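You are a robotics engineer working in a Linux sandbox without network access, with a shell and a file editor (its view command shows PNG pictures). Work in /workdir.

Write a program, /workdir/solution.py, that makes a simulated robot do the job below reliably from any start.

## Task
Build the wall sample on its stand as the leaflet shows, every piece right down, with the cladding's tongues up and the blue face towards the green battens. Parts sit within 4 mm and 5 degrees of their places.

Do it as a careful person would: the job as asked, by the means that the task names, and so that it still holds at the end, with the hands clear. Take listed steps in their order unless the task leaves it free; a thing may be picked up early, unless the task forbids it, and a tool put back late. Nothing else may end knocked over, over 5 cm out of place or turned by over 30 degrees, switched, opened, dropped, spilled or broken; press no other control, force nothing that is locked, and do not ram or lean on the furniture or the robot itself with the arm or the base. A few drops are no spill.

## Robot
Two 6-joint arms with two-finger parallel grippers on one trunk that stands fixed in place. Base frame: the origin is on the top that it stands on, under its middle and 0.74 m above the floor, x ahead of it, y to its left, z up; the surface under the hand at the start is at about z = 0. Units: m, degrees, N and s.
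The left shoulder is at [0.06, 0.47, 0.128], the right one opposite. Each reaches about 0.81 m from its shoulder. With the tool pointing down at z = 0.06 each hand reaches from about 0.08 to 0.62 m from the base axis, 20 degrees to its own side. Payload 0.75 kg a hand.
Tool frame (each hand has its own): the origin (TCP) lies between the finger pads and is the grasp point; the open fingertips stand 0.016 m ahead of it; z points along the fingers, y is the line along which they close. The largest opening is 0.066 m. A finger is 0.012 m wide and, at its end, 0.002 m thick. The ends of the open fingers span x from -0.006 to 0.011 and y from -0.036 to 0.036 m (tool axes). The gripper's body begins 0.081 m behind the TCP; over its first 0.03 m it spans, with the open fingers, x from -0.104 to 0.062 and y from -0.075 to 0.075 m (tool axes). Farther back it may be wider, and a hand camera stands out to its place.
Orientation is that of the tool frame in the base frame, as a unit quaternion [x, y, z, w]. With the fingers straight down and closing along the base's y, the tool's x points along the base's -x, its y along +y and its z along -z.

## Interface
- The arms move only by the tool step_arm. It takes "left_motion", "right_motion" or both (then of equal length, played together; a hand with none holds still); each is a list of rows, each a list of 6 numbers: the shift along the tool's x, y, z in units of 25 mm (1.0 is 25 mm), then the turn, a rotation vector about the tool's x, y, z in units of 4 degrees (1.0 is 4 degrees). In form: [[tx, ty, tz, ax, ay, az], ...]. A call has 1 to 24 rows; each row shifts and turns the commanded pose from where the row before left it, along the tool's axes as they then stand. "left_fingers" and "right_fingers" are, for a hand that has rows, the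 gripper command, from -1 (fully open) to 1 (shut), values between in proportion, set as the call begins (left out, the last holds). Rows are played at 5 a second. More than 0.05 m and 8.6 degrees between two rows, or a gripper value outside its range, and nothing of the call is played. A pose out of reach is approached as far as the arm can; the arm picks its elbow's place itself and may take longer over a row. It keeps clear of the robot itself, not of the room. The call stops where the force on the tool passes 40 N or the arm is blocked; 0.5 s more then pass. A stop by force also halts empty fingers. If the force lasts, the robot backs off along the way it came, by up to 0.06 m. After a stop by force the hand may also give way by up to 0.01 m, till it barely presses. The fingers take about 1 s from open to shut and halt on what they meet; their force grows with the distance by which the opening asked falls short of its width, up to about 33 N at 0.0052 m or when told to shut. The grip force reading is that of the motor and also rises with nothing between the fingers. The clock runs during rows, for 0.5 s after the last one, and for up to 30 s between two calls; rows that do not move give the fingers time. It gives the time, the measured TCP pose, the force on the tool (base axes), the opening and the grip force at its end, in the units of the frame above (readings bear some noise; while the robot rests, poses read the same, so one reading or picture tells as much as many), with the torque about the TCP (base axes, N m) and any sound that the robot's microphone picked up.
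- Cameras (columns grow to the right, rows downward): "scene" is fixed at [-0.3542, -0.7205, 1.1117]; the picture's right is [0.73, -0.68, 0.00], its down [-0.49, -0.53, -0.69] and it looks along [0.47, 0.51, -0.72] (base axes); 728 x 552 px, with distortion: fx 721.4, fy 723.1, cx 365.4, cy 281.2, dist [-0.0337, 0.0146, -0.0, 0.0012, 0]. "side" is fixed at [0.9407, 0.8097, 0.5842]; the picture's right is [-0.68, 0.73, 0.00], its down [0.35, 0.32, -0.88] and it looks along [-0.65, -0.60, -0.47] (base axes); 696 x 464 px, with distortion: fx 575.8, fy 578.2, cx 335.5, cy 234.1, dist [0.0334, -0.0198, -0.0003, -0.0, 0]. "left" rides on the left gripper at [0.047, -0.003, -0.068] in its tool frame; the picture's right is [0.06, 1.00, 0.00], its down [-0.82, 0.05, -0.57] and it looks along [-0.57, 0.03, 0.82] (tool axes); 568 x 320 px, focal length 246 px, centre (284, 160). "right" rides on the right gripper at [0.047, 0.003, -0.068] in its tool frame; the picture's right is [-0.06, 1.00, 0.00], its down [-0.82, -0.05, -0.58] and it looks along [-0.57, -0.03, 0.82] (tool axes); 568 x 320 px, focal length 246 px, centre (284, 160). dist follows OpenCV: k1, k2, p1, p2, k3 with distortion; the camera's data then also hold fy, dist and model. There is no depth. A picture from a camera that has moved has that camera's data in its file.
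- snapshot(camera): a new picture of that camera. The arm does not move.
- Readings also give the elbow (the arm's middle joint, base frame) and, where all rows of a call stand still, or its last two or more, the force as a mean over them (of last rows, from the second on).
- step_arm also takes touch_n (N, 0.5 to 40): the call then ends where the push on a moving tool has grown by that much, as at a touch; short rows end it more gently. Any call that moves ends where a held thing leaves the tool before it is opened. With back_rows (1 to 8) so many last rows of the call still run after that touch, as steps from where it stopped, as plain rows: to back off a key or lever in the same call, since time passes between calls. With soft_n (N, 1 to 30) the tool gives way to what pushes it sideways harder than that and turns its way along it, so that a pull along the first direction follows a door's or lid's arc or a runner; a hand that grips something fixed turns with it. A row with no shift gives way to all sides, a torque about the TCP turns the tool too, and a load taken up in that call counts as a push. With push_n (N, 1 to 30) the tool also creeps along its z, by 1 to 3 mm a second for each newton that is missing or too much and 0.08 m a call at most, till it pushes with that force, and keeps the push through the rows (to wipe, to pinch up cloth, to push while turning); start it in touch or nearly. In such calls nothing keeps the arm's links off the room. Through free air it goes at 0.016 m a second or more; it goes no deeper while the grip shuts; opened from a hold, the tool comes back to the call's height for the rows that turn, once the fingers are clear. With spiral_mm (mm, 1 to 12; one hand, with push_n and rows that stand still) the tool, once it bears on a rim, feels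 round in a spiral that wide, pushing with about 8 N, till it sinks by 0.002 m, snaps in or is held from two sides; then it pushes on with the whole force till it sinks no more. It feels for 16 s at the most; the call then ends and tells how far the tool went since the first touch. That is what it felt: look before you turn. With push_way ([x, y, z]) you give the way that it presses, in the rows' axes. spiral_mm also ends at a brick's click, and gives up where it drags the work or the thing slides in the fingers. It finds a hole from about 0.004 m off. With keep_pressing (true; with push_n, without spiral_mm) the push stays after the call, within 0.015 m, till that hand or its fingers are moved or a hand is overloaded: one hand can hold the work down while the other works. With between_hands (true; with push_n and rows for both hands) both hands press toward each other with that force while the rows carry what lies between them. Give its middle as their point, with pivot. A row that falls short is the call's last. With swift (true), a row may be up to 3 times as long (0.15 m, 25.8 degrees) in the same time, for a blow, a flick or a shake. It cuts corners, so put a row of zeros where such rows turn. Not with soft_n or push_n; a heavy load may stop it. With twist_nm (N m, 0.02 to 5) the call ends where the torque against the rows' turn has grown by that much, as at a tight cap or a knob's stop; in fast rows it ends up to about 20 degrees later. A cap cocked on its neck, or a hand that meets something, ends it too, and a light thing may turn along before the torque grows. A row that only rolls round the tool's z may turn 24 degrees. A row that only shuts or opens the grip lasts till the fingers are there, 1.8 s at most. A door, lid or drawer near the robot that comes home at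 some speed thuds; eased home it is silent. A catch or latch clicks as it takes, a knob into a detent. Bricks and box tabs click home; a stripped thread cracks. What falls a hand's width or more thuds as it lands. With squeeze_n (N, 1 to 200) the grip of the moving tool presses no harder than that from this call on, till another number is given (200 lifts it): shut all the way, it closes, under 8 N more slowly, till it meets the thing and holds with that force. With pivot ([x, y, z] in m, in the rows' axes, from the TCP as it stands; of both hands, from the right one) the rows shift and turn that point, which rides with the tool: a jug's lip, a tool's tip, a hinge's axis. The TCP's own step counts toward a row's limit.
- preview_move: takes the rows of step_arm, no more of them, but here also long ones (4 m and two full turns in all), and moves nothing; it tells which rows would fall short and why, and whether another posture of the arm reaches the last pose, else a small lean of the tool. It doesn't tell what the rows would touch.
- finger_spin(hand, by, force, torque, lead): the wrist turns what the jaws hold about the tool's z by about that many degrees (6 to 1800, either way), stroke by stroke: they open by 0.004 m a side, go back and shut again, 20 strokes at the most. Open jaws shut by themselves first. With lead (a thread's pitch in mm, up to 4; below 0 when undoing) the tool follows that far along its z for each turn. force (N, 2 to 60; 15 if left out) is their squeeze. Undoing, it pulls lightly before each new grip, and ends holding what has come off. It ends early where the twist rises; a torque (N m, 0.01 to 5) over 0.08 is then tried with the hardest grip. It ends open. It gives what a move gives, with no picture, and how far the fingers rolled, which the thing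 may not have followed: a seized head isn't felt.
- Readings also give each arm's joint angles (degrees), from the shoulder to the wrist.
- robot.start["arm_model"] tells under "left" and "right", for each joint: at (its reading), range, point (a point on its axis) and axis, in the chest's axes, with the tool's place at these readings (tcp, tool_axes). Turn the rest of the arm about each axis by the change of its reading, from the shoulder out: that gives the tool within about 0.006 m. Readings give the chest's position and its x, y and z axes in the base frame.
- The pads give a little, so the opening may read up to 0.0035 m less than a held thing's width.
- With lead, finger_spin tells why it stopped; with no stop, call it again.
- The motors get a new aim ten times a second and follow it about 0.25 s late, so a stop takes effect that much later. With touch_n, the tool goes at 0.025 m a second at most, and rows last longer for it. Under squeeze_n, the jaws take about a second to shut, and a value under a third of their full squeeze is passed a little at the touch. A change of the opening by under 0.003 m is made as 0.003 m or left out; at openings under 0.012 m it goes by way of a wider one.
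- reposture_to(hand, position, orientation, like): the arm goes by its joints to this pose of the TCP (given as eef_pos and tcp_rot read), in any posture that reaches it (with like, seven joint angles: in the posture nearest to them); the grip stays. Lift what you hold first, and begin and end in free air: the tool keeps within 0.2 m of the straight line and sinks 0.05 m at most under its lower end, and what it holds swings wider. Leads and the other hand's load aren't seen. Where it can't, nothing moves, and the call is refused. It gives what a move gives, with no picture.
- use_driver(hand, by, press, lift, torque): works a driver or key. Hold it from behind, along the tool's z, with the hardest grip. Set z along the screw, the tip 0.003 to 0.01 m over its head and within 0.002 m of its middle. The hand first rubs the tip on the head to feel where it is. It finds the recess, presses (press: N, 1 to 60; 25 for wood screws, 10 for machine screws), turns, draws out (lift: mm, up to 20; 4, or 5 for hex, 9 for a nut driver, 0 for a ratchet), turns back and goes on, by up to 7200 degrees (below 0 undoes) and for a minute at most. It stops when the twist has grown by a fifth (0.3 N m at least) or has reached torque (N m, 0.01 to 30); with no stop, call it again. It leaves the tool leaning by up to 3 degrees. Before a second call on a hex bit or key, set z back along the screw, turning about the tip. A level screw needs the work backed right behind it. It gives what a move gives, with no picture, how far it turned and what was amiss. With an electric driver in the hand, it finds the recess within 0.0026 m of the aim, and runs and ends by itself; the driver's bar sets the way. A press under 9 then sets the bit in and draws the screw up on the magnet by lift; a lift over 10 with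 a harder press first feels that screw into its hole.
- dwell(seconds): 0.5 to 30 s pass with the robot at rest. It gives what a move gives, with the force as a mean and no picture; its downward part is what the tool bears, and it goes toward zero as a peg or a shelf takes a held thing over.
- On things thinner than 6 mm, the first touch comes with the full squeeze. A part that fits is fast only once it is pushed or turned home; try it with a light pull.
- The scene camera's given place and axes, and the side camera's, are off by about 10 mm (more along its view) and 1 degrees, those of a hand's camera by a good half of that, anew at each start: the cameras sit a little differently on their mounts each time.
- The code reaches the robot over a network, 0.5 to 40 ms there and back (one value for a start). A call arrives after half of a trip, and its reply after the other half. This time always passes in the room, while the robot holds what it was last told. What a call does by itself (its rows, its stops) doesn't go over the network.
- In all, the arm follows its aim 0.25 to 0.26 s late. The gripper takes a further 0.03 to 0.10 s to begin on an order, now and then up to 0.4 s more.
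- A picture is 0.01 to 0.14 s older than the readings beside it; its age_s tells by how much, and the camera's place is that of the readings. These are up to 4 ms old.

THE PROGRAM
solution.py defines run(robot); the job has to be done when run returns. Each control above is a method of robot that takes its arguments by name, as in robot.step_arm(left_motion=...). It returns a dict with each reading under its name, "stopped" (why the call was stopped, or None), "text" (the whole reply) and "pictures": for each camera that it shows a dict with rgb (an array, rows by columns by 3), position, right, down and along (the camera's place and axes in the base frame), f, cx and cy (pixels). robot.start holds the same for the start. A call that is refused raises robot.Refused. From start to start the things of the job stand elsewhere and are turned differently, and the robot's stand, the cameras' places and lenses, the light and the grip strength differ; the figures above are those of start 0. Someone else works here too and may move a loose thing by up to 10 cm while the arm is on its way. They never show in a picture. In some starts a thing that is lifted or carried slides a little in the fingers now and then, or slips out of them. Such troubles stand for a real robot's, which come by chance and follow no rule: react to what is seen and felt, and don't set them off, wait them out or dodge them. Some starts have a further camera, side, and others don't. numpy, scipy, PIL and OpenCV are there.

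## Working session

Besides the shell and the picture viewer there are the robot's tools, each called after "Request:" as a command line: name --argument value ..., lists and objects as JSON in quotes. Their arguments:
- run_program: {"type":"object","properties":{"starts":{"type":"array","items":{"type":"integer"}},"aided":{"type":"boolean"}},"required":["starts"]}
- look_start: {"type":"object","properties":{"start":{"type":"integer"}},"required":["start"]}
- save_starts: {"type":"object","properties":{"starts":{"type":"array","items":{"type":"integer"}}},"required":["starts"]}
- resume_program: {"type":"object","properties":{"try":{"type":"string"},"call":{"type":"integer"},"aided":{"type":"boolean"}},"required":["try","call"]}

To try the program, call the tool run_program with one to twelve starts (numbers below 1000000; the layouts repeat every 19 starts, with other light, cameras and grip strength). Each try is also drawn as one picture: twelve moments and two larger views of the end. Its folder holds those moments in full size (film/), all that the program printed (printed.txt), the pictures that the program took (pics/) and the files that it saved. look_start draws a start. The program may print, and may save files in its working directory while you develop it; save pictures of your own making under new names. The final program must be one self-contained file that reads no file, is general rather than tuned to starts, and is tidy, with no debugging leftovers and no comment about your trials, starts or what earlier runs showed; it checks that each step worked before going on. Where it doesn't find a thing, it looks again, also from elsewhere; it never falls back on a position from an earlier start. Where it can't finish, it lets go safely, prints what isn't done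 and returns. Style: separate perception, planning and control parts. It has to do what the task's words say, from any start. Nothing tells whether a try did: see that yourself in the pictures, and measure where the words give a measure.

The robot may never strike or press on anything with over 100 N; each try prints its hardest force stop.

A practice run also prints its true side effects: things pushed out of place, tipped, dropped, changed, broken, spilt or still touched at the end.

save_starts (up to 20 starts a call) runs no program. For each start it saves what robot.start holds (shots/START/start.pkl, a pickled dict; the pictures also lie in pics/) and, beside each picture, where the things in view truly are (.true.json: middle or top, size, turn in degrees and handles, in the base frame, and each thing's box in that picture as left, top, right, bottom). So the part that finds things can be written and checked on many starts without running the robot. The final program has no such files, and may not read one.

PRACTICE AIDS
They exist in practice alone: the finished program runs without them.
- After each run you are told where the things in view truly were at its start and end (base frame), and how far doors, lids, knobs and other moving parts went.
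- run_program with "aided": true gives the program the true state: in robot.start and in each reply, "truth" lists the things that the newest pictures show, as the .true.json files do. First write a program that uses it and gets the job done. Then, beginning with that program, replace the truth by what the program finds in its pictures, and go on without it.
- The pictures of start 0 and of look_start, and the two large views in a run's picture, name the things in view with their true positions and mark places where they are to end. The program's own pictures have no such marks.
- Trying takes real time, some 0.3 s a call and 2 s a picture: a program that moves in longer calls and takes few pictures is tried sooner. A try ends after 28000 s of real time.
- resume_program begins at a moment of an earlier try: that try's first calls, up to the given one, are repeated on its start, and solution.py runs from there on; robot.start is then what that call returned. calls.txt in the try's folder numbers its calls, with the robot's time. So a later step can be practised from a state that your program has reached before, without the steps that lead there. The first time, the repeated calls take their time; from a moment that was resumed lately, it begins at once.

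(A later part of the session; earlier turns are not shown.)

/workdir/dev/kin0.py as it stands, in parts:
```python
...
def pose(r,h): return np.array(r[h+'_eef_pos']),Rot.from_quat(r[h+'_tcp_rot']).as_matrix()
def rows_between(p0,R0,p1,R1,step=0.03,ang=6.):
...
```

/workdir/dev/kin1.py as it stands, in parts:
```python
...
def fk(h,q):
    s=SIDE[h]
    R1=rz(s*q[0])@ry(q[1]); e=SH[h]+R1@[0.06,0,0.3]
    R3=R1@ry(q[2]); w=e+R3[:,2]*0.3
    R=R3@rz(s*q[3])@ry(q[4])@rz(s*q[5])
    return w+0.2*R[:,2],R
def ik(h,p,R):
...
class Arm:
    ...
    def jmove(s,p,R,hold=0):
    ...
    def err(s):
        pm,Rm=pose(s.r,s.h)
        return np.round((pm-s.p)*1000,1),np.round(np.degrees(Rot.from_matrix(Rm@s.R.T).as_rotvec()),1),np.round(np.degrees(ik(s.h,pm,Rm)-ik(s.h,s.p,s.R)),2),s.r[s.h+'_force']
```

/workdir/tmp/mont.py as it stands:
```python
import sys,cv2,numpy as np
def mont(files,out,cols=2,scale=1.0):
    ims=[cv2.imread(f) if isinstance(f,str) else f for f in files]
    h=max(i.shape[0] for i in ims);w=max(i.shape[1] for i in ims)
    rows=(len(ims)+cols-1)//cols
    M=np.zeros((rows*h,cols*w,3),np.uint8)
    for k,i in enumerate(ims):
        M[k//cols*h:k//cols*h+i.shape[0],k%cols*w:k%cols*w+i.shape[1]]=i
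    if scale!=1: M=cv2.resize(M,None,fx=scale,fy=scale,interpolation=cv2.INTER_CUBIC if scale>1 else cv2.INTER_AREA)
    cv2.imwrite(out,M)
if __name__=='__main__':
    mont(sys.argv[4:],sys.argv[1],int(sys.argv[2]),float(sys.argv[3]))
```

View /workdir/tmp/a.png

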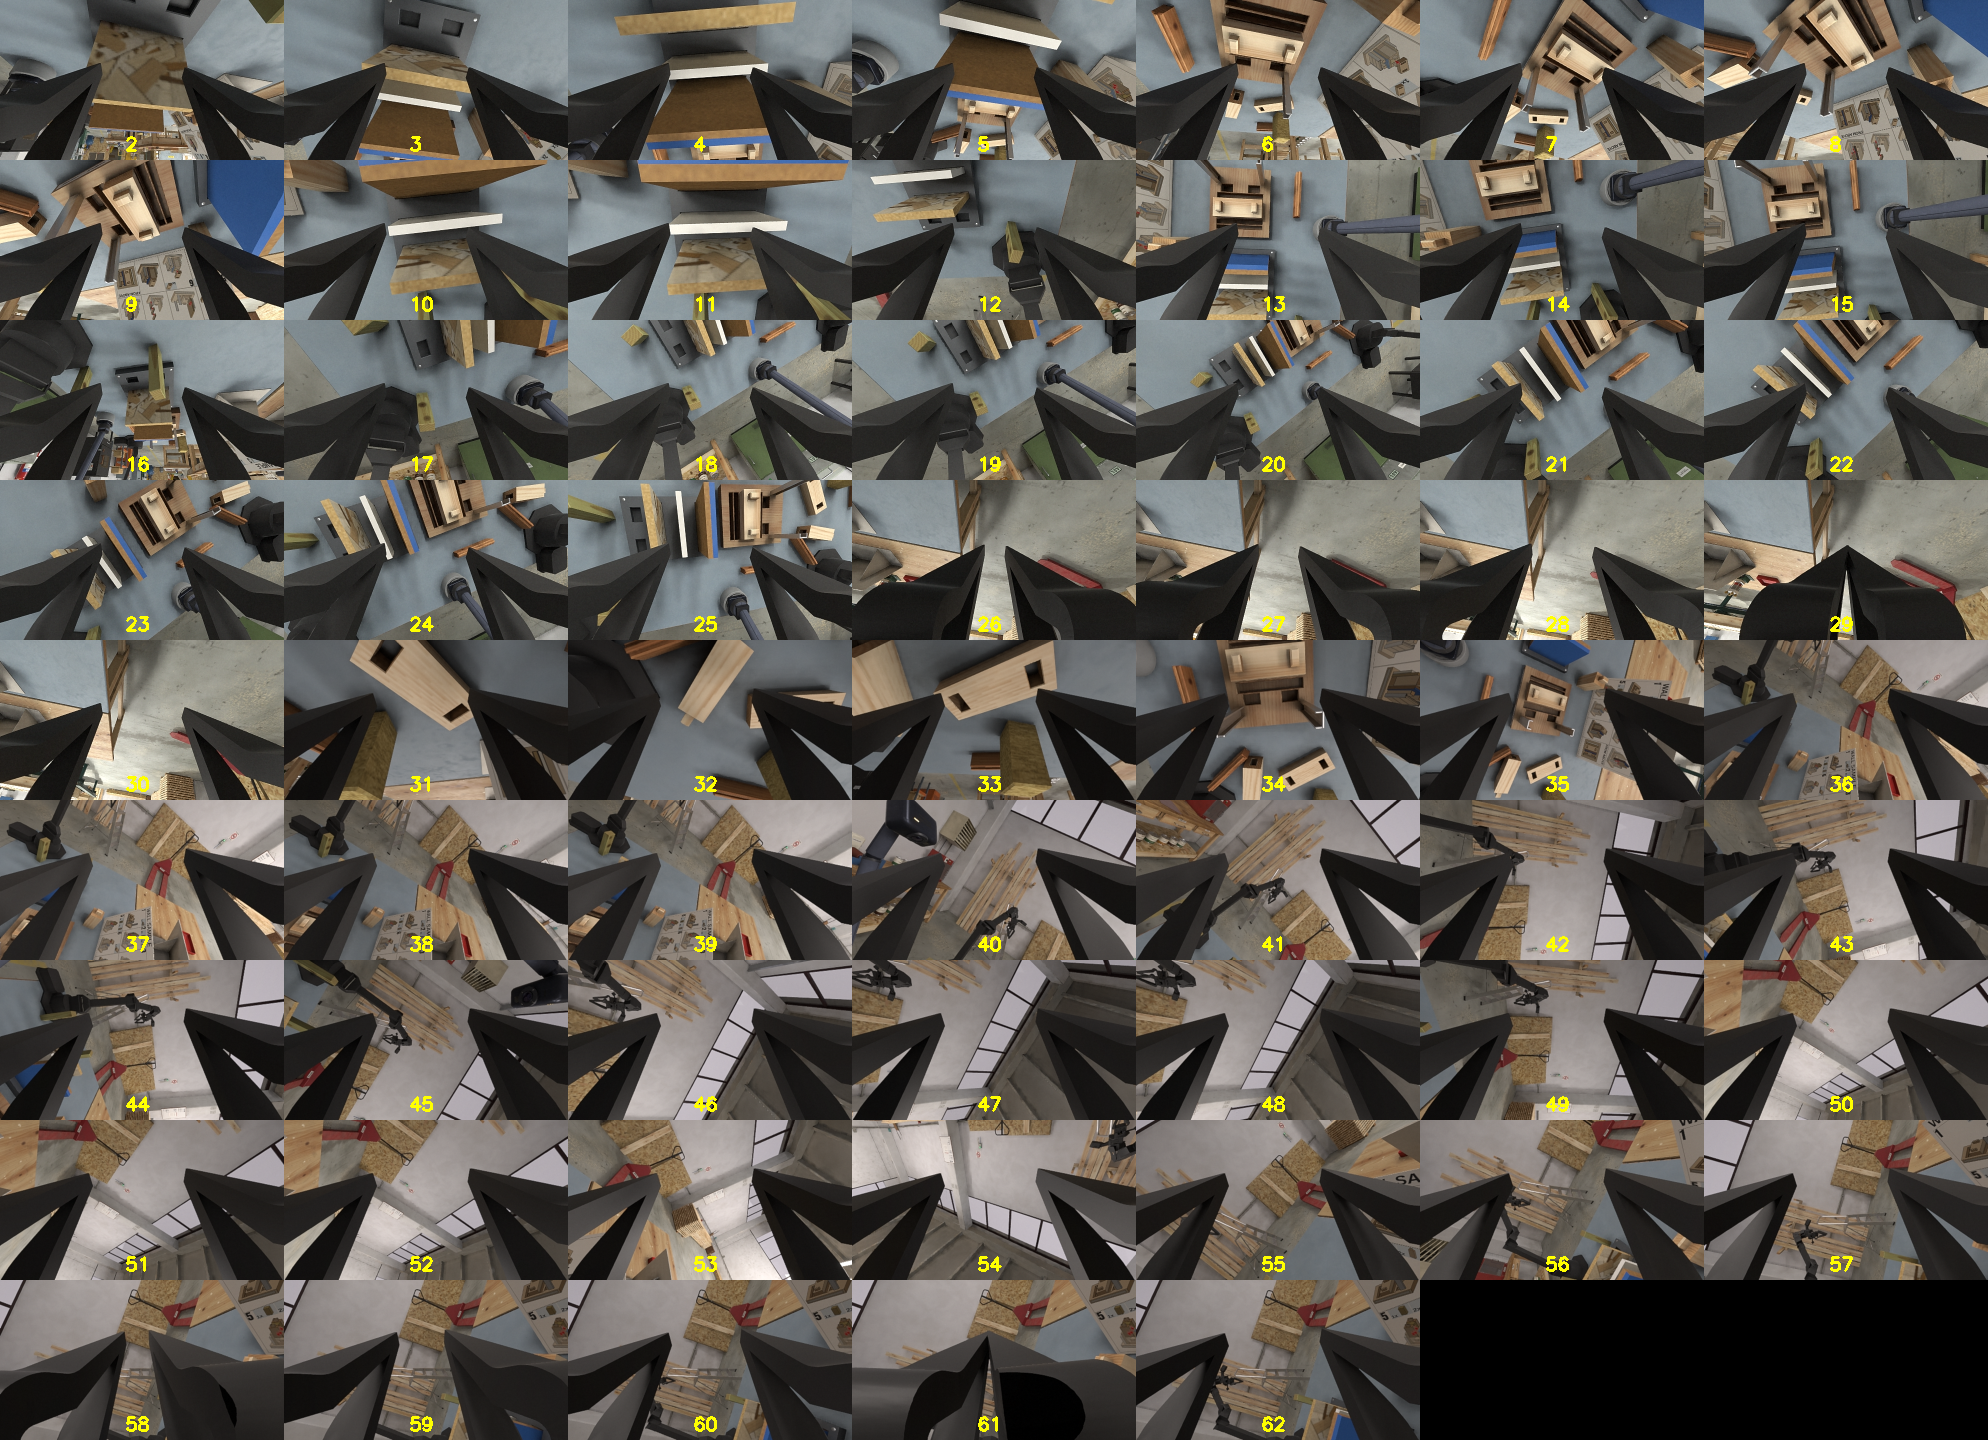

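```bash
cd /workdir; cat > dev/data.py <<'E'
from kin1 import *
def mount(start,h):
    p,R=pose(start,h);c=start['pictures'][h]
    Rc=np.c_[c['right'],c['down'],c['along']]
    return R.T@(c['position']-p),Rot.from_matrix(R.T@Rc).as_matrix()
def tool_of(start,h,c):
    mp,mR=mount(start,h);R=Rot.from_matrix(np.c_[c['right'],c['down'],c['along']]).as_matrix()@mR.T
    return c['position']-R@mp,R
E
python3 - <<'E'
import sys;sys.path[:0]=['dev','tmp']
from data import *
np.set_printoptions(suppress=True,linewidth=200)
for st in (13,8):
  D=pickle.load(open(f'runs/005_start{st}/log.pkl','rb'))
  for i,s in enumerate(D['log']):
    (h,c),=s['pictures'].items()
    if h in('left','right') and (st==13 and i<40 or st==8 and i%3==0):
        p,R=tool_of(D['start'],h,c);pc,Rc=fk(h,s['cmd']);q=ik(h,p,R)
        print(i,h,np.degrees(s['cmd']).round(0),((p-pc)*1000).round(0),np.degrees(Rot.from_matrix(R@Rc.T).as_rotvec()).round(1),None if q is None else np.degrees(q-s['cmd']).round(1))
E
```

```text
2 left [ 23. -26. 130.  23.  64. -68.] [-1.  4.  0.] [-0.5  0.3  0.4] [-1.2 -0.6  0.5  0.8  0.5 -0.8]
3 left [ 49.  -3.  95.  -5.  96. -36.] [-2.  6.  0.] [-0.5 -0.  -0.2] [-0.6 -1.3  1.3  0.2 -0.5 -0.8]
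4 left [ 56.   8.  86.  -8.  95. -44.] [-1.  4.  2.] [-0.4  0.   0.5] [-0.3 -1.   0.9  0.3 -0.2  0.2]
5 left [ 54.   0.  92.   3.  82. -29.] [-2.  0. -1.] [-0.   0.3 -0.7] [ 0.  -0.1  0.3  0.3  0.  -0.6]
6 left [ 58.  26.  57.   5.  84. -25.] [1. 5. 6.] [-0.6 -0.5  0.1] [-0.3 -1.4  1.2 -0.  -0.5 -0.3]
7 left [73. 29. 47. -2. 97. 12.] [-1.  4.  2.] [ 0.1 -0.3 -0.4] [ 0.1 -0.9  1.  -0.3 -0.1 -0.4]
8 left [70. 32. 46. -8. 91. 31.] [-6.  2.  3.] [ 0.2  0.2 -0.8] [ 0.5 -0.9  0.9  0.1  0.3 -0.3]
9 left [ 79.  20.  67. -16.  83.  55.] [19. -8. -1.] [ 1.9  1.6 -4. ] [-2.8  3.6 -6.   2.4  2.6 -7.7]
10 left [ 43.  -7. 108.  17.  67. 121.] [ 31. -12.  12.] [ 0.1  1.3 -3.3] [-2.9  6.7 -9.8  1.5  5.9 -5. ]
11 left [ 47.  -5. 104.  11.  69. 132.] [29. -9.  6.] [ 0.8  1.6 -3.6] [-3.1  6.3 -8.7  1.5  5.4 -6. ]
12 left [ 85. -16. 118.  -3.  98. 168.] [ 41. -67. 119.] [-22.4  -0.3  -3.4] [ -8.6  -0.1 -25.    1.7   2.4 -11.9]
13 left [ 63.  29.  49.   7.  74. 162.] [-109.  100.  123.] [ -5.    0.3 -12. ] [  3.8 -26.9  16.9   6.2   6.8  -6.2]
14 left [ 61.  33.  45.   8.  87. 151.] [-108.   95.  116.] [ -4.7   1.  -12.2] [  4.3 -27.9  20.7   5.1   4.6  -6.1]
15 left [ 65.  39.  31.   9.  87. 157.] [-113.  103.  118.] [ -4.    0.5 -12.1] [  5.2 -30.7  26.7   4.8   1.6  -5.5]
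16 left [  -7.  -15.  114.   16.   84. -104.] [-4. 74. 70.] [ -5.7   1.2 -12.3] [-16.5   6.7 -18.7   1.9  22.5 -23.7]
17 left [  47.   -5.   98.   -4.   82. -144.] [-56.  89.  85.] [ -5.3   2.5 -11.8] [-11.1 -18.4   1.1   7.9  15.8 -22.2]
18 left [  39.   -7.  117.   12.  102. -164.] [ 64.   9. 259.] [-32.9 -31.9  -0.9] [-17.8  -9.3 -47.1  10.6  15.4 -11.9]
19 left [  45.  -14.  120.   10.   99. -162.] [ 70.   7. 251.] [-32.  -29.1   0.2] [-19.3  -7.6 -45.5   8.5  13.6 -13.4]
20 left [  12.   13.   89.    6.  101. -169.] [-121. -100.  337.] [-31.2 -39.6 -26.1] [ 15.2 -20.8 -43.4  18.7  17.1  -1.1]
21 left [  64.   35.   41.   -5.   89. -163.] [-41. 201. 141.] [-12.9   2.3   7.1] [-13.4 -45.2  38.4  10.4  -2.9  -3.4]
22 left [  69.   34.   42.   -5.   88. -166.] [-36. 194. 138.] [-11.4   3.    7.4] [ -9.6 -43.6  35.9   7.9  -1.3   0.3]
23 left [  69.   43.   29.  -12.   85. -156.] [-34. 202. 148.] [-11.9   2.9   7.1] [ -9.2 -49.3  47.4   7.7  -7.5   1.6]
24 left [  75.   42.   31.  -15.   92. -140.] [-33. 194. 146.] [-11.4   2.6   7. ] [ -5.  -47.5  43.7   4.8  -5.3   5.1]
25 left [  75.   32.   49.  -22.   86. -122.] [-42. 192. 140.] [-12.1   2.7   6.4] [ -4.5 -43.1  32.8   5.4   0.8   3.2]
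26 left [-25. -20.  75.   0. 100.  -0.] [-47. 186. -17.] [ -6.4   5.1 -21.5] [-40.4  29.5 -31.   21.6  19.9 -48.9]
27 left [-25. -20.  75.   0. 100.  -0.] [-47. 186. -18.] [ -6.5   5.1 -21.6] [-40.4  29.6 -31.2  21.6  20.1 -48.9]
28 left [-25. -20.  75.   0. 100.  -0.] [-47. 186. -18.] [ -6.6   5.1 -21.7] [-40.4  29.7 -31.3  21.7  20.2 -48.9]
29 left [-25. -20.  75.   0. 100.  -0.] [-47. 186. -19.] [ -6.8   5.  -21.7] [-40.4  29.7 -31.1  21.8  20.2 -48.9]
30 left [-25. -20.  75.   0. 100.  -0.] [-47. 187. -19.] [ -6.6   5.1 -21.5] [-40.4  29.7 -31.   21.6  19.9 -48.9]
31 right [ 28.  -3. 121.  -9.  56.  49.] [ 3. -3.  4.] [-0.3 -0.6 -0.2] [-0.5 -0.4 -0.4 -0.6  0.4 -0. ]
32 right [ 18. -29. 130.  14.  80.  79.] [ 2.  1. -1.] [-0.4 -0.7  0.6] [ 0.7  0.2 -0.1 -0.6 -0.7  0. ]
33 right [ 32.   9. 101. -10.  75. 119.] [-1. -3. -1.] [-0.3  0.3  0.1] [-0.3 -0.2  0.5 -0.1  0.  -0.3]
34 right [ 47.   5.  82.  13.  76. 138.] [0. 2. 1.] [-0.3 -0.7  0.2] [ 0.5  0.2 -0.4 -0.8 -0.1  0.2]
35 right [ 83. -13. 126. -13.  82. 138.] [ 47. 150. 299.] [53.6 -5.  -5.9] [ -6.6  -0.  -52.4   4.3  -1.2   0.3]
36 right [36. 13. 80. 30. 85. 89.] [ 24. -90. 425.] [ 62.  -16.9 -11.8] [-27.7   4.7 -65.5  49.4   0.7  20.5]
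37 right [56. 12. 77.  4. 92. 73.] [  99. -111.  423.] [ 82.5  20.3 -31.9] [-47.8   4.3 -59.6  74.4  -5.9  34. ]
38 right [ 63.  12.  69.   5. 104.  36.] [ 144. -118.  386.] [ 72.6  48.5 -67.3] [-54.6   4.1 -53.1  74.1 -17.5  69.3]
39 right [ 81. -15. 122.  -1.  63.  -1.] [260. -52. 497.] [ 45.7 100.3 -91.2] None
3 left [11.  3. 89.  9. 94. 54.] [ 3.  2. -4.] [-0.3  0.8 -0.1] [-0.6  0.9 -0.3  0.4  0.2 -0.6]
6 left [ 74.  33.  41. -13. 103.  74.] [3. 2. 2.] [ 0.4 -0.2 -0.2] [-0.2  0.3 -0.8 -0.3  0.7 -0.7]
9 left [ 29. -20. 118.  17.  71. 117.] [ 0.  2. -0.] [-0.  0.  0.] [-0.4 -0.1  0.1  0.1  0.1 -0.3]
12 left [ 51.  -0.  90.  -5.  98. -34.] [-2. -5. -2.] [-0.1  0.1 -0. ] [ 0.7  0.5 -0.3  0.2 -0.2  0.7]
15 left [ 42. -14. 107.   4.  82. -41.] [-3.  3.  1.] [ 0.1  0.3 -0. ] [-0.2 -0.6  0.4  0.1  0.5 -0.1]
18 left [-20.  -9. 119. -19.  88. -47.] [ 3. -7. -6.] [-1.7 -0.  -0.6] [ 0.5  0.7  0.2  1.5 -0.6 -0.5]
21 left [ 70.  27.  56. -20. 102. -79.] [-1. -1. -6.] [0.8 0.2 0.1] [ 0.2  0.8 -0.  -0.   0.1  0.3]
24 left [ 78.  46.  23. -33. 115. -91.] [ 8.  5. -1.] [0.  0.  1.4] [-1.1 -0.6  1.2  0.2 -0.3  0.6]
27 left [-25. -20.  75.   0. 100.   0.] [  1.  11. -11.] [-1.9  1.2  0.6] [-3.6  1.1  1.2  2.4 -0.3 -1.8]
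30 left [-25. -20.  75.   0. 100.   0.] [  1.  11. -10.] [-1.9  0.5  0.7] [-3.6  0.8  1.3  2.6 -0.7 -1.7]
33 right [ 57.  30.  45.   4. 102. -56.] [ 0. -2.  4.] [ 0.4 -0.1 -0.3] [-0.2 -0.5  0.1  0.1  0.   0.2]
36 right [  39.   16.   71.   -3.   90. -129.] [1. 0. 5.] [ 1.2 -0.2 -0.5] [-0.4 -0.4 -0.4  0.8 -0.1  0.1]
39 right [  39.  -16.  134.   20.   79. -139.] [1. 1. 4.] [ 1.4 -0.6  0.1] [-0.6 -1.  -0.1  0.5  0.1 -1. ]
42 right [ 60.   5.  98.  -3.  85. -23.] [-1. -3.  1.] [ 0.3 -0.1  0.3] [-0.1 -0.8  0.9 -0.  -0.5 -0.4]
45 right [71. 16. 72. -7. 85. 40.] [ 2.  3. -4.] [-0.4 -0.4  0.2] [ 0.1  0.8 -0.4 -0.5 -0.2 -0.1]
48 right [ 70. -10. 125. -12.  52.  38.] [2. 0. 1.] [ 0.2 -0.5 -0.3] [ 0.  -0.   0.  -0.7 -0.2  0.7]
51 right [ 73. -29. 134. -31.  79.  97.] [24. -8. -1.] [  7.1  -3.5 -13.6] [-6.6  0.5  0.1 -1.3 -3.5 10.6]
54 right [ 52.  26.  56.  11.  85. 134.] [ 83. -56.  48.] [  7.3  -3.3 -13.6] [-11.4  -3.2  -2.4   2.   -2.5   2.2]
57 right [ 56.  49.  16.  14. 102. 131.] [ 91. -64.  66.] [  6.4  -2.2 -23.7] [-10.4  -4.4  -3.8  -1.8  -1.3  13.1]
60 right [-25. -20.  75.   0. 100.  -0.] [-150.  545.  -78.] [ 38.5  17.  -68.4] [101.6  30.8 -20.5  -2.    0.1 173.3]
63 right [-25. -20.  75.   0. 100.  -0.] [-150.  544.  -78.] [ 38.4  17.1 -68.5] [101.6  30.7 -20.3  -1.9   0.  173.3]
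```

```bash
cd /workdir; cat > solution.py <<'E'
import sys; sys.path.insert(0,'/workdir/dev')
from collect import *
def run(robot):
    h='right';A=Arm(robot,h)
    A.jmove(*fk(h,ik(h,A.p,A.R)+np.radians([0,-12,0,0,0,0])))
    L=Arm(robot,'left');L.jmove(*fk('left',ik('left',L.p,L.R)+np.radians([0,-12,0,0,0,0])));L.jmove(*fk('left',np.radians([-25,-20,75,0,100,0])))
    A.jmove(np.array([0.3,-0.2,0.27]),DOWN)
    def pv(pts):
        rows=[];p,R=A.p,A.R
        for pp,RR in pts:
            rows+=rows_between(p,R,pp,RR,10,1000);p,R=pp,RR
        t=time.time()
        r=robot.preview_move(right_motion=rows)
        print(round(time.time()-t,2),{k:v for k,v in r.items() if k not in('truth','pictures')})
    pv([(np.array([x,-0.05,0.2]),DOWN) for x in np.arange(0.3,0.03,-0.02)])
    pv([(np.array([0.0,y,0.2]),DOWN) for y in np.arange(-0.25,-0.03,0.02)])
    pv([(np.array([0.25,y,0.2]),DOWN) for y in np.arange(-0.05,0.1,0.02)])
    pv([(np.array([x,-0.47,0.05]),DOWN) for x in np.arange(0.3,0.08,-0.02)])
    for qd in ([47,5,82,13,76,138],[83,-13,126,-13,82,138]):
        q0=ik(h,A.p,A.R);q1=np.radians(qd)
        if qd[0]==83:
            pv([fk(h,q0+(q1-q0)*t) for t in np.linspace(0.05,1,20)])
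        A.jmove(*fk(h,q1));print(A.r['text'],A.err())
E
```

```text
(no output)
```

Request:
run_program --starts '[13]' --aided true

```text
start 13: the program ran to its end; ended at 25 s after 13 calls; force stops 0; side effects: none; picture: runs/006_start13/film.png
truly, at the start (base frame, m): sample stand middle [0.314, -0.078, 0.079], turned -90.0 degrees; plasterboard piece middle [0.285, 0.17, 0.066], turned -90.0 degrees; strand board piece middle [0.285, 0.23, 0.085], turned -90.0 degrees; fibre board piece middle [0.285, 0.11, 0.092], turned -90.0 degrees; treated batten middle [0.093, 0.346, 0.079], turned -13.0 degrees; tenoned stud middle [0.486, 0.071, 0.074], turned -6.0 degrees; treated batten middle [0.33, 0.379, 0.079], turned -166.0 degrees; tenoned stud middle [0.237, -0.369, 0.029], turned 80.0 degrees; insulation block middle [0.448, -0.463, 0.06], turned 169.0 degrees; top plate middle [0.393, -0.345, 0.015], turned -63.0 degrees; cladding board middle [0.171, -0.319, 0.023], turned 130.0 degrees; cladding board middle [0.118, -0.116, 0.023], turned 180.0 degrees; cladding board middle [0.42, -0.569, 0.023], turned 97.0 degrees; leaflet middle [0.655, -0.079, 0.133], turned -90.0 degrees
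truly, at the end (base frame, m): sample stand middle [0.314, -0.078, 0.079], turned -90.0 degrees; plasterboard piece middle [0.285, 0.17, 0.066], turned -90.0 degrees; strand board piece middle [0.285, 0.23, 0.085], turned -90.0 degrees; fibre board piece middle [0.285, 0.11, 0.092], turned -90.0 degrees; treated batten middle [0.093, 0.346, 0.079], turned -13.0 degrees; tenoned stud middle [0.486, 0.071, 0.074], turned -6.0 degrees; treated batten middle [0.33, 0.379, 0.079], turned -166.0 degrees; tenoned stud middle [0.237, -0.369, 0.029], turned 80.0 degrees; insulation block middle [0.448, -0.463, 0.06], turned 169.0 degrees; top plate middle [0.393, -0.345, 0.015], turned -63.0 degrees; cladding board middle [0.171, -0.319, 0.023], turned 130.0 degrees; cladding board middle [0.118, -0.116, 0.023], turned 180.0 degrees; cladding board middle [0.42, -0.569, 0.023], turned 97.0 degrees
from here)"}
t: 21.4
left_eef_pos: [0.3179, 0.5977, 0.4148]
left_tcp_rot: [-0.215, 0.954, 0.032, 0.206]
left_force: [4.1, 2.1, 5.2]
left_wrist_torque: [-0.04, 0.06, 0.01]
left_gripper_width: 0.0659
left_grip_force: 0.1
left_joint angles: [-28.2, -19.3, 0.0, 75.6, 2.7, 99.8, -1.8]
left_elbow: [0.0219, 0.45, 0.431]
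right_eef_pos: [0.3298, -0.1155, 0.251]
right_tcp_rot: [0.703, 0.688, 0.142, -0.11]
right_force: [0.0, 0.4, 3.3]
right_wrist_torque: [-0.14, 0.01, 0.1]
right_gripper_width: 0.0659
right_grip_force: 0.1
right_joint angles: [47.6, 5.0, 0.0, 81.9, 12.0, 76.0, 137.6]
right_elbow: [0.118, -0.407, 0.4219]
right joints allow a turn about the tool's z of: [30.0, -310.0]
chest position: [0.0001, -0.0, 0.128]
chest axes: [[1.0, 0.0, 0.0], [0.0, 1.0, 0.0], [0.0, 0.0, 1.0]] (array([-0.9,  0.2, -0. ]), array([-0.8, -0.9,  0.8]), array([ 0.56,  0.  , -0.15, -1.08,  0.16, -0.33]), [0.0, 0.4, 3.3])
0.3 {'stopped': None, 'text': "right hand would fall short: row 17, 18, 19, 20 (row 17: the arm would meet the robot's body; short by 0.006 m and 1.0 degrees; no clear posture reaches the last pose from here; it does with the tool turned by [-9.0, 11.0, -5.0] degrees about the base axes)", 'right hand would fall short': "row 17, 18, 19, 20 (row 17: the arm would meet the robot's body; short by 0.006 m and 1.0 degrees; no clear posture reaches the last pose from here; it does with the tool turned by [-9.0, 11.0, -5.0] degrees about the base axes)"}
t: 24.6
left_eef_pos: [0.3178, 0.5976, 0.4147]
left_tcp_rot: [-0.215, 0.954, 0.032, 0.206]
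left_force: [3.4, 1.3, 3.4]
left_wrist_torque: [-0.05, 0.03, 0.02]
left_gripper_width: 0.0659
left_grip_force: 0.1
left_joint angles: [-28.2, -19.3, 0.0, 75.6, 2.7, 99.8, -1.8]
left_elbow: [0.0219, 0.45, 0.431]
right_eef_pos: [0.1526, -0.224, 0.1385]
right_tcp_rot: [0.494, 0.862, -0.059, 0.101]
right_force: [2.8, 8.0, 0.8]
right_wrist_torque: [0.06, 0.06, 0.05]
right_gripper_width: 0.0659
right_grip_force: 0.0
right_joint angles: [76.4, -9.0, 0.0, 118.6, -9.4, 80.3, 138.4]
right_elbow: [0.0629, -0.458, 0.434]
right hand out of reach, approached as far as the arm can: row 13 (row 13: the arm would meet the robot's body; short by 0.011 m and 2.0 degrees)
right joints allow a turn about the tool's z of: [30.0, -310.0]
chest position: [0.0001, -0.0, 0.128]
chest axes: [[1.0, 0.0, 0.0], [0.0, 1.0, 0.0], [0.0, 0.0, 1.0]] (array([21.9, 35.7, 10.4]), array([ 5.6,  2.5, -8. ]), array([-6.64,  3.93, -7.32,  3.66, -1.66,  0.37]), [2.8, 8.0, 0.8])
```

```bash
cd /workdir; grep -v "^left" runs/006_start13/printed.txt | cut -c1-1500
```

```text
1.29 {'stopped': None, 'text': "right hand would fall short: row 9, 10, 11, 12, 13, 14 (row 9: the arm would meet the robot's body; short by 0.021 m and 0.0 degrees; no clear posture reaches the last pose from here)", 'right hand would fall short': "row 9, 10, 11, 12, 13, 14 (row 9: the arm would meet the robot's body; short by 0.021 m and 0.0 degrees; no clear posture reaches the last pose from here)"}
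0.74 {'stopped': None, 'text': "right hand would fall short: row 1, 2, 3, 4, 5, 6, 7, 8, 9, 10, 11 (row 1: the arm would meet the robot's body; short by 0.127 m and 0.0 degrees; no clear posture reaches the last pose from here)", 'right hand would fall short': "row 1, 2, 3, 4, 5, 6, 7, 8, 9, 10, 11 (row 1: the arm would meet the robot's body; short by 0.127 m and 0.0 degrees; no clear posture reaches the last pose from here)"}
0.26 {'stopped': None, 'text': 'right hand would fall short: row 6, 7, 8 (row 6: the arm is stretched; short by 0.013 m and 0.0 degrees; no clear posture reaches the last pose from here; it does with the tool turned by [30.0, 0.0, 1.0] degrees about the base axes)', 'right hand would fall short': 'row 6, 7, 8 (row 6: the arm is stretched; short by 0.013 m and 0.0 degrees; no clear posture reaches the last pose from here; it does with the tool turned by [30.0, 0.0, 1.0] degrees about the base axes)'}
0.51 {'stopped': None, 'text': "right hand would fall short: row 7, 8, 9, 10, 11 (row 7: the arm would meet the robot's body; short by 0.005 m and 0.0 degrees; no clear posture reaches the last pose from here)", 'right hand would fall short': "row 7, 8, 9, 10, 11 (row 7: the arm would meet the robot's body; short by 0.005 m and 0.0 degrees; no clear posture reaches the last pose from here)"}
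t: 21.4
right_eef_pos: [0.3298, -0.1155, 0.251]
right_tcp_rot: [0.703, 0.688, 0.142, -0.11]
right_force: [0.0, 0.4, 3.3]
right_wrist_torque: [-0.14, 0.01, 0.1]
right_gripper_width: 0.0659
right_grip_force: 0.1
right_joint angles: [47.6, 5.0, 0.0, 81.9, 12.0, 76.0, 137.6]
right_elbow: [0.118, -0.407, 0.4219]
right joints allow a turn about the tool's z of: [30.0, -310.0]
chest position: [0.0001, -0.0, 0.128]
chest axes: [[1.0, 0.0, 0.0], [0.0, 1.0, 0.0], [0.0, 0.0, 1.0]] (array([-0.9,  0.2, -0. ]), array([-0.8, -0.9,  0.8]), array([ 0.56,  0.  , -0.15, -1.08,  0.16, -0.33]), [0.0, 0.4, 3.3])
0.3 {'stopped': None, 'text': "right hand would fall short: row 17, 18, 19, 20 (row 17: the arm would meet the robot's body; short by 0.006 m and 1.0 degrees; no clear posture reaches the last pose from here; it does with the tool turned by [-9.0, 11.0, -5.0] degrees about the base axes)", 'right hand would fall short': "row 17, 18, 19, 20 (row 17: the arm would meet the robot's body; short by 0.006 m and 1.0 degrees; no clear posture reaches the last pose from here; it does with the tool turned by [-9.0, 11.0, -5.0] degrees about the base axes)"}
t: 24.6
right_eef_pos: [0.1526, -0.224, 0.1385]
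right_tcp_rot: [0.494, 0.862, -0.059, 0.101]
right_force: [2.8, 8.0, 0.8]
right_wrist_torque: [0.06, 0.06, 0.05]
right_gripper_width: 0.0659
right_grip_force: 0.0
right_joint angles: [76.4, -9.0, 0.0, 118.6, -9.4, 80.3, 138.4]
right_elbow: [0.0629, -0.458, 0.434]
right hand out of reach, approached as far as the arm can: row 13 (row 13: the arm would meet the robot's body; short by 0.011 m and 2.0 degrees)
right joints allow a turn about the tool's z of: [30.0, -310.0]
chest position: [0.0001, -0.0, 0.128]
chest axes: [[1.0, 0.0, 0.0], [0.0, 1.0, 0.0], [0.0, 0.0, 1.0]] (array([21.9, 35.7, 10.4]), array([ 5.6,  2.5, -8. ]), array([-6.64,  3.93, -7.32,  3.66, -1.66,  0.37]), [2.8, 8.0, 0.8])
```

```bash
cd /workdir; cat > solution.py <<'E'
import sys,re; sys.path.insert(0,'/workdir/dev')
from collect import *
def run(robot):
    h='right';A=Arm(robot,h)
    A.jmove(*fk(h,ik(h,A.p,A.R)+np.radians([0,-12,0,0,0,0])))
    L=Arm(robot,'left');L.jmove(*fk('left',ik('left',L.p,L.R)+np.radians([0,-12,0,0,0,0])));L.jmove(*fk('left',np.radians([-25,-20,75,0,100,0])))
    A.jmove(np.array([0.3,-0.2,0.27]),DOWN)
    def pv(pts):
        rows=[];p,R=A.p,A.R
        for pp,RR in pts:
            rows+=rows_between(p,R,pp,RR,10,1000);p,R=pp,RR
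        r=robot.preview_move(right_motion=rows)
        m=re.search(r'\(row (\d+): ([^;]*); short by ([\d.]+) m and ([\d.]+)',r['text'])
        return m.groups() if m else None
    xs=np.arange(0.3,-0.151,-0.02)
    for yaw in (0,90,180):
      for z in (0.03,0.15,0.28):
        out=[]
        for y in (0.0,-0.05,-0.1,-0.15,-0.2,-0.25,-0.3,-0.35,-0.4,-0.47):
            R=rz(np.radians(yaw*0.999))@DOWN
            g=pv([(np.array([x,y,z]),R) for x in xs])
            out.append('none ' if g is None else '%.3f%s'%(xs[int(g[0])-1]+float(g[2]),'' if 'body' in g[1] else '('+g[1][:14]+')'))
        print(yaw,z,*out)
E
```

```text
(no output)
```

Request:
run_program --starts '[13]' --aided true

```text
start 13: the program ran to its end; ended at 18 s after 95 calls; force stops 0; side effects: none; picture: runs/007_start13/film.png
truly, at the start (base frame, m): sample stand middle [0.314, -0.078, 0.079], turned -90.0 degrees; plasterboard piece middle [0.285, 0.17, 0.066], turned -90.0 degrees; strand board piece middle [0.285, 0.23, 0.085], turned -90.0 degrees; fibre board piece middle [0.285, 0.11, 0.092], turned -90.0 degrees; treated batten middle [0.093, 0.346, 0.079], turned -13.0 degrees; tenoned stud middle [0.486, 0.071, 0.074], turned -6.0 degrees; treated batten middle [0.33, 0.379, 0.079], turned -166.0 degrees; tenoned stud middle [0.237, -0.369, 0.029], turned 80.0 degrees; insulation block middle [0.448, -0.463, 0.06], turned 169.0 degrees; top plate middle [0.393, -0.345, 0.015], turned -63.0 degrees; cladding board middle [0.171, -0.319, 0.023], turned 130.0 degrees; cladding board middle [0.118, -0.116, 0.023], turned 180.0 degrees; cladding board middle [0.42, -0.569, 0.023], turned 97.0 degrees; leaflet middle [0.655, -0.079, 0.133], turned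 -90.0 degrees
truly, at the end (base frame, m): sample stand middle [0.314, -0.078, 0.079], turned -90.0 degrees; plasterboard piece middle [0.285, 0.17, 0.066], turned -90.0 degrees; strand board piece middle [0.285, 0.23, 0.085], turned -90.0 degrees; fibre board piece middle [0.285, 0.11, 0.092], turned -90.0 degrees; treated batten middle [0.093, 0.346, 0.079], turned -13.0 degrees; tenoned stud middle [0.486, 0.071, 0.074], turned -6.0 degrees; treated batten middle [0.33, 0.379, 0.079], turned -166.0 degrees; tenoned stud middle [0.237, -0.369, 0.029], turned 80.0 degrees; insulation block middle [0.448, -0.463, 0.06], turned 169.0 degrees; top plate middle [0.393, -0.345, 0.015], turned -63.0 degrees; cladding board middle [0.171, -0.319, 0.023], turned 130.0 degrees; cladding board middle [0.118, -0.116, 0.023], turned 180.0 degrees; cladding board middle [0.42, -0.569, 0.023], turned 97.0 degrees; leaflet middle [0.655, -0.079, 0.133], turned -90.0 degrees
0 0.03 0.170 0.158 0.146 0.134 0.122 0.110 0.098 0.185 0.194 0.194
0 0.15 0.172 0.161 0.149 0.137 0.125 0.114 0.101 0.090 0.077 0.105
0 0.28 0.337(joint 5 at its) 0.164 0.152 0.141 0.128 0.116 0.105 0.092 0.081 0.051(joint 5 at its)
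90 0.03 0.171 0.159 0.148 0.135 0.124 0.111 0.100 0.177 0.223 0.227
90 0.15 0.172 0.161 0.149 0.137 0.125 0.114 0.103 0.090 0.078 0.123
90 0.28 0.337(joint 5 at its) 0.163 0.152 0.140 0.129 0.116 0.105 0.093 0.080 0.051(joint 5 at its)
180 0.03 0.170 0.159 0.148 0.135 0.124 0.111 0.100 0.184 0.192 0.306(joint 6 at its)
180 0.15 0.173 0.162 0.150 0.138 0.126 0.114 0.103 0.092 0.079 0.306(joint 6 at its)
180 0.28 0.339(joint 5 at its) 0.164 0.153 0.140 0.128 0.116 0.105 0.094 0.081 0.306(joint 6 at its)
```

```bash
cd /workdir
cat > solution.py <<'E'
import sys,re; sys.path.insert(0,'/workdir/dev')
from collect import *
def run(robot):
  for h in ('left','right'):
    A=Arm(robot,h)
    A.jmove(*fk(h,ik(h,A.p,A.R)+np.radians([0,-12,0,0,0,0])))
    A.jmove(*fk(h,np.radians([0,-20,85,0,110,0])))
    for sg in (1,-1):
        rows=[];p,R=A.p,A.R
        for a in np.arange(1,24)*7*sg:
            pp,RR=fk(h,np.radians([a,-20,85,0,110,0]));rows+=rows_between(p,R,pp,RR,10,1000);p,R=pp,RR
        print(robot.preview_move(**{h+'_motion':rows})['text'])
    for a in (70,80,90,100,110,125,140,160,0,-70,-80,-100,-120,-150,0):
        q=np.radians([a,-25,95,0,110,0]);p,R=fk(h,q)
        try:
            r=robot.reposture_to(hand=h,position=list(map(float,p)),orientation=list(map(float,Rot.from_matrix(R).as_quat())))
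            print(h,a,r[h+'_joint angles'],r['stopped'])
        except robot.Refused as e: print(h,a,e)
E
```

```text
(no output)
```

Request:
run_program --starts '[14]' --aided true

```text
start 14: the program ran to its end; ended at 20 s after 38 calls; force stops 0; side effects: none; picture: runs/008_start14/film.png
truly, at the start (base frame, m): sample stand middle [0.189, 0.074, 0.079], turned -4.0 degrees; plasterboard piece middle [0.285, 0.27, 0.066], turned -90.0 degrees; strand board piece middle [0.285, 0.33, 0.085], turned -90.0 degrees; fibre board piece middle [0.285, 0.21, 0.092], turned -90.0 degrees; treated batten middle [0.007, 0.339, 0.079], turned 120.0 degrees; tenoned stud middle [0.362, -0.043, 0.074], turned -171.0 degrees; treated batten middle [0.33, 0.395, 0.085], turned -90.0 degrees; tenoned stud middle [0.506, -0.365, 0.074], turned -99.0 degrees; insulation block middle [0.465, -0.175, 0.06], turned 1.0 degrees; top plate middle [0.29, -0.461, 0.015], turned -129.0 degrees; cladding board middle [0.234, -0.121, 0.023], turned -72.0 degrees; cladding board middle [0.322, -0.286, 0.023], turned -167.0 degrees; cladding board middle [0.025, -0.207, 0.023], turned 5.0 degrees; leaflet middle [0.641, 0.089, 0.133], turned -88.0 degrees
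truly, at the end (base frame, m): sample stand middle [0.189, 0.074, 0.079], turned -4.0 degrees; plasterboard piece middle [0.285, 0.27, 0.066], turned -90.0 degrees; strand board piece middle [0.285, 0.33, 0.085], turned -90.0 degrees; fibre board piece middle [0.285, 0.21, 0.092], turned -90.0 degrees; treated batten middle [0.007, 0.339, 0.079], turned 120.0 degrees; tenoned stud middle [0.362, -0.043, 0.074], turned -171.0 degrees; treated batten middle [0.33, 0.395, 0.085], turned -90.0 degrees; tenoned stud middle [0.506, -0.365, 0.074], turned -99.0 degrees; insulation block middle [0.465, -0.175, 0.06], turned 1.0 degrees; top plate middle [0.29, -0.461, 0.015], turned -129.0 degrees; cladding board middle [0.234, -0.121, 0.023], turned -72.0 degrees; cladding board middle [0.322, -0.286, 0.023], turned -167.0 degrees; cladding board middle [0.025, -0.207, 0.023], turned 5.0 degrees
left hand would fall short: row 11, 12, 13, 14, 15, 16, 17, 18, 19, 20, 21, 22, 23 (row 11: the arm would meet the robot's body; short by 0.005 m and 1.0 degrees; no clear posture reaches the last pose from here)
left hand would fall short: row 10, 11, 12, 13, 14, 15, 16, 17, 18, 19, 20, 21, 22, 23 (row 10: the arm would meet the robot's body; short by 0.027 m and 6.0 degrees; no clear posture reaches the last pose from here)
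left 70 [69.8, -24.2, 0.0, 95.0, 0.1, 110.0, 0.3] None
left 80 it found no way there; nothing moved
left 90 it found no way there; nothing moved
left 100 it found no way there; nothing moved
left 110 it found no way there; nothing moved
left 125 it found no way there; nothing moved
left 140 it found no way there; nothing moved
left 160 it found no way there; nothing moved
left 0 [0.5, -24.2, 0.0, 95.1, -0.1, 110.0, -0.1] None
left -70 it found no way there; nothing moved
left -80 it found no way there; nothing moved
left -100 it found no way there; nothing moved
left -120 it found no way there; nothing moved
left -150 it found no way there; nothing moved
left 0 [0.5, -24.2, 0.0, 95.1, -0.1, 110.0, -0.1] None
right hand would fall short: row 11, 12, 13, 14, 15, 16, 17, 18, 19, 20, 21, 22, 23 (row 11: the arm would meet the robot's body; short by 0.008 m and 2.0 degrees; no clear posture reaches the last pose from here)
right hand would fall short: row 10, 11, 12, 13, 14, 15, 16, 17, 18, 19, 20, 21, 22, 23 (row 10: the arm would meet the robot's body; short by 0.024 m and 6.0 degrees; no clear posture reaches the last pose from here)
right 70 [69.6, -24.3, 0.0, 94.9, 0.0, 110.2, -0.2] None
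right 80 it found no way there; nothing moved
right 90 it found no way there; nothing moved
right 100 it found no way there; nothing moved
right 110 it found no way there; nothing moved
right 125 it found no way there; nothing moved
right 140 it found no way there; nothing moved
right 160 it found no way there; nothing moved
right 0 [0.3, -24.5, 0.0, 95.2, 0.0, 110.0, 0.3] None
right -70 it found no way there; nothing moved
right -80 it found no way there; nothing moved
right -100 it found no way there; nothing moved
right -120 it found no way there; nothing moved
right -150 it found no way there; nothing moved
right 0 [0.3, -24.5, 0.0, 95.2, 0.0, 110.0, 0.3] None
```

```bash
cd /workdir; head -20 runs/008_start14/printed.txt | cut -c1-400
```

```text
left hand would fall short: row 11, 12, 13, 14, 15, 16, 17, 18, 19, 20, 21, 22, 23 (row 11: the arm would meet the robot's body; short by 0.005 m and 1.0 degrees; no clear posture reaches the last pose from here)
left hand would fall short: row 10, 11, 12, 13, 14, 15, 16, 17, 18, 19, 20, 21, 22, 23 (row 10: the arm would meet the robot's body; short by 0.027 m and 6.0 degrees; no clear posture reaches the last pose from here)
left 70 [69.8, -24.2, 0.0, 95.0, 0.1, 110.0, 0.3] None
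left 80 it found no way there; nothing moved
left 90 it found no way there; nothing moved
left 100 it found no way there; nothing moved
left 110 it found no way there; nothing moved
left 125 it found no way there; nothing moved
left 140 it found no way there; nothing moved
left 160 it found no way there; nothing moved
left 0 [0.5, -24.2, 0.0, 95.1, -0.1, 110.0, -0.1] None
left -70 it found no way there; nothing moved
left -80 it found no way there; nothing moved
left -100 it found no way there; nothing moved
left -120 it found no way there; nothing moved
left -150 it found no way there; nothing moved
left 0 [0.5, -24.2, 0.0, 95.1, -0.1, 110.0, -0.1] None
right hand would fall short: row 11, 12, 13, 14, 15, 16, 17, 18, 19, 20, 21, 22, 23 (row 11: the arm would meet the robot's body; short by 0.008 m and 2.0 degrees; no clear posture reaches the last pose from here)
right hand would fall short: row 10, 11, 12, 13, 14, 15, 16, 17, 18, 19, 20, 21, 22, 23 (row 10: the arm would meet the robot's body; short by 0.024 m and 6.0 degrees; no clear posture reaches the last pose from here)
right 70 [69.6, -24.3, 0.0, 94.9, 0.0, 110.2, -0.2] None
```

```bash
cd /workdir; python3 - <<'E'
import sys;sys.path[:0]=['dev','tmp']
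from kin1 import *
import glob,cv2
from mont import mont
D=pickle.load(open('runs/005_start8/log.pkl','rb'))
ims=[]
for i,s in enumerate(D['log']):
    (c,p),=s['pictures'].items()
    if c in('left','right') and not 27<=i<=31 and i<56:
        im=cv2.resize(p['rgb'][...,::-1],None,fx=0.45,fy=0.45,interpolation=cv2.INTER_AREA);cv2.putText(im,str(i),(115,135),0,0.6,(0,255,255),2);ims.append(im)
mont(ims,'tmp/a.png',7)
E
```

```text
(no output)
```

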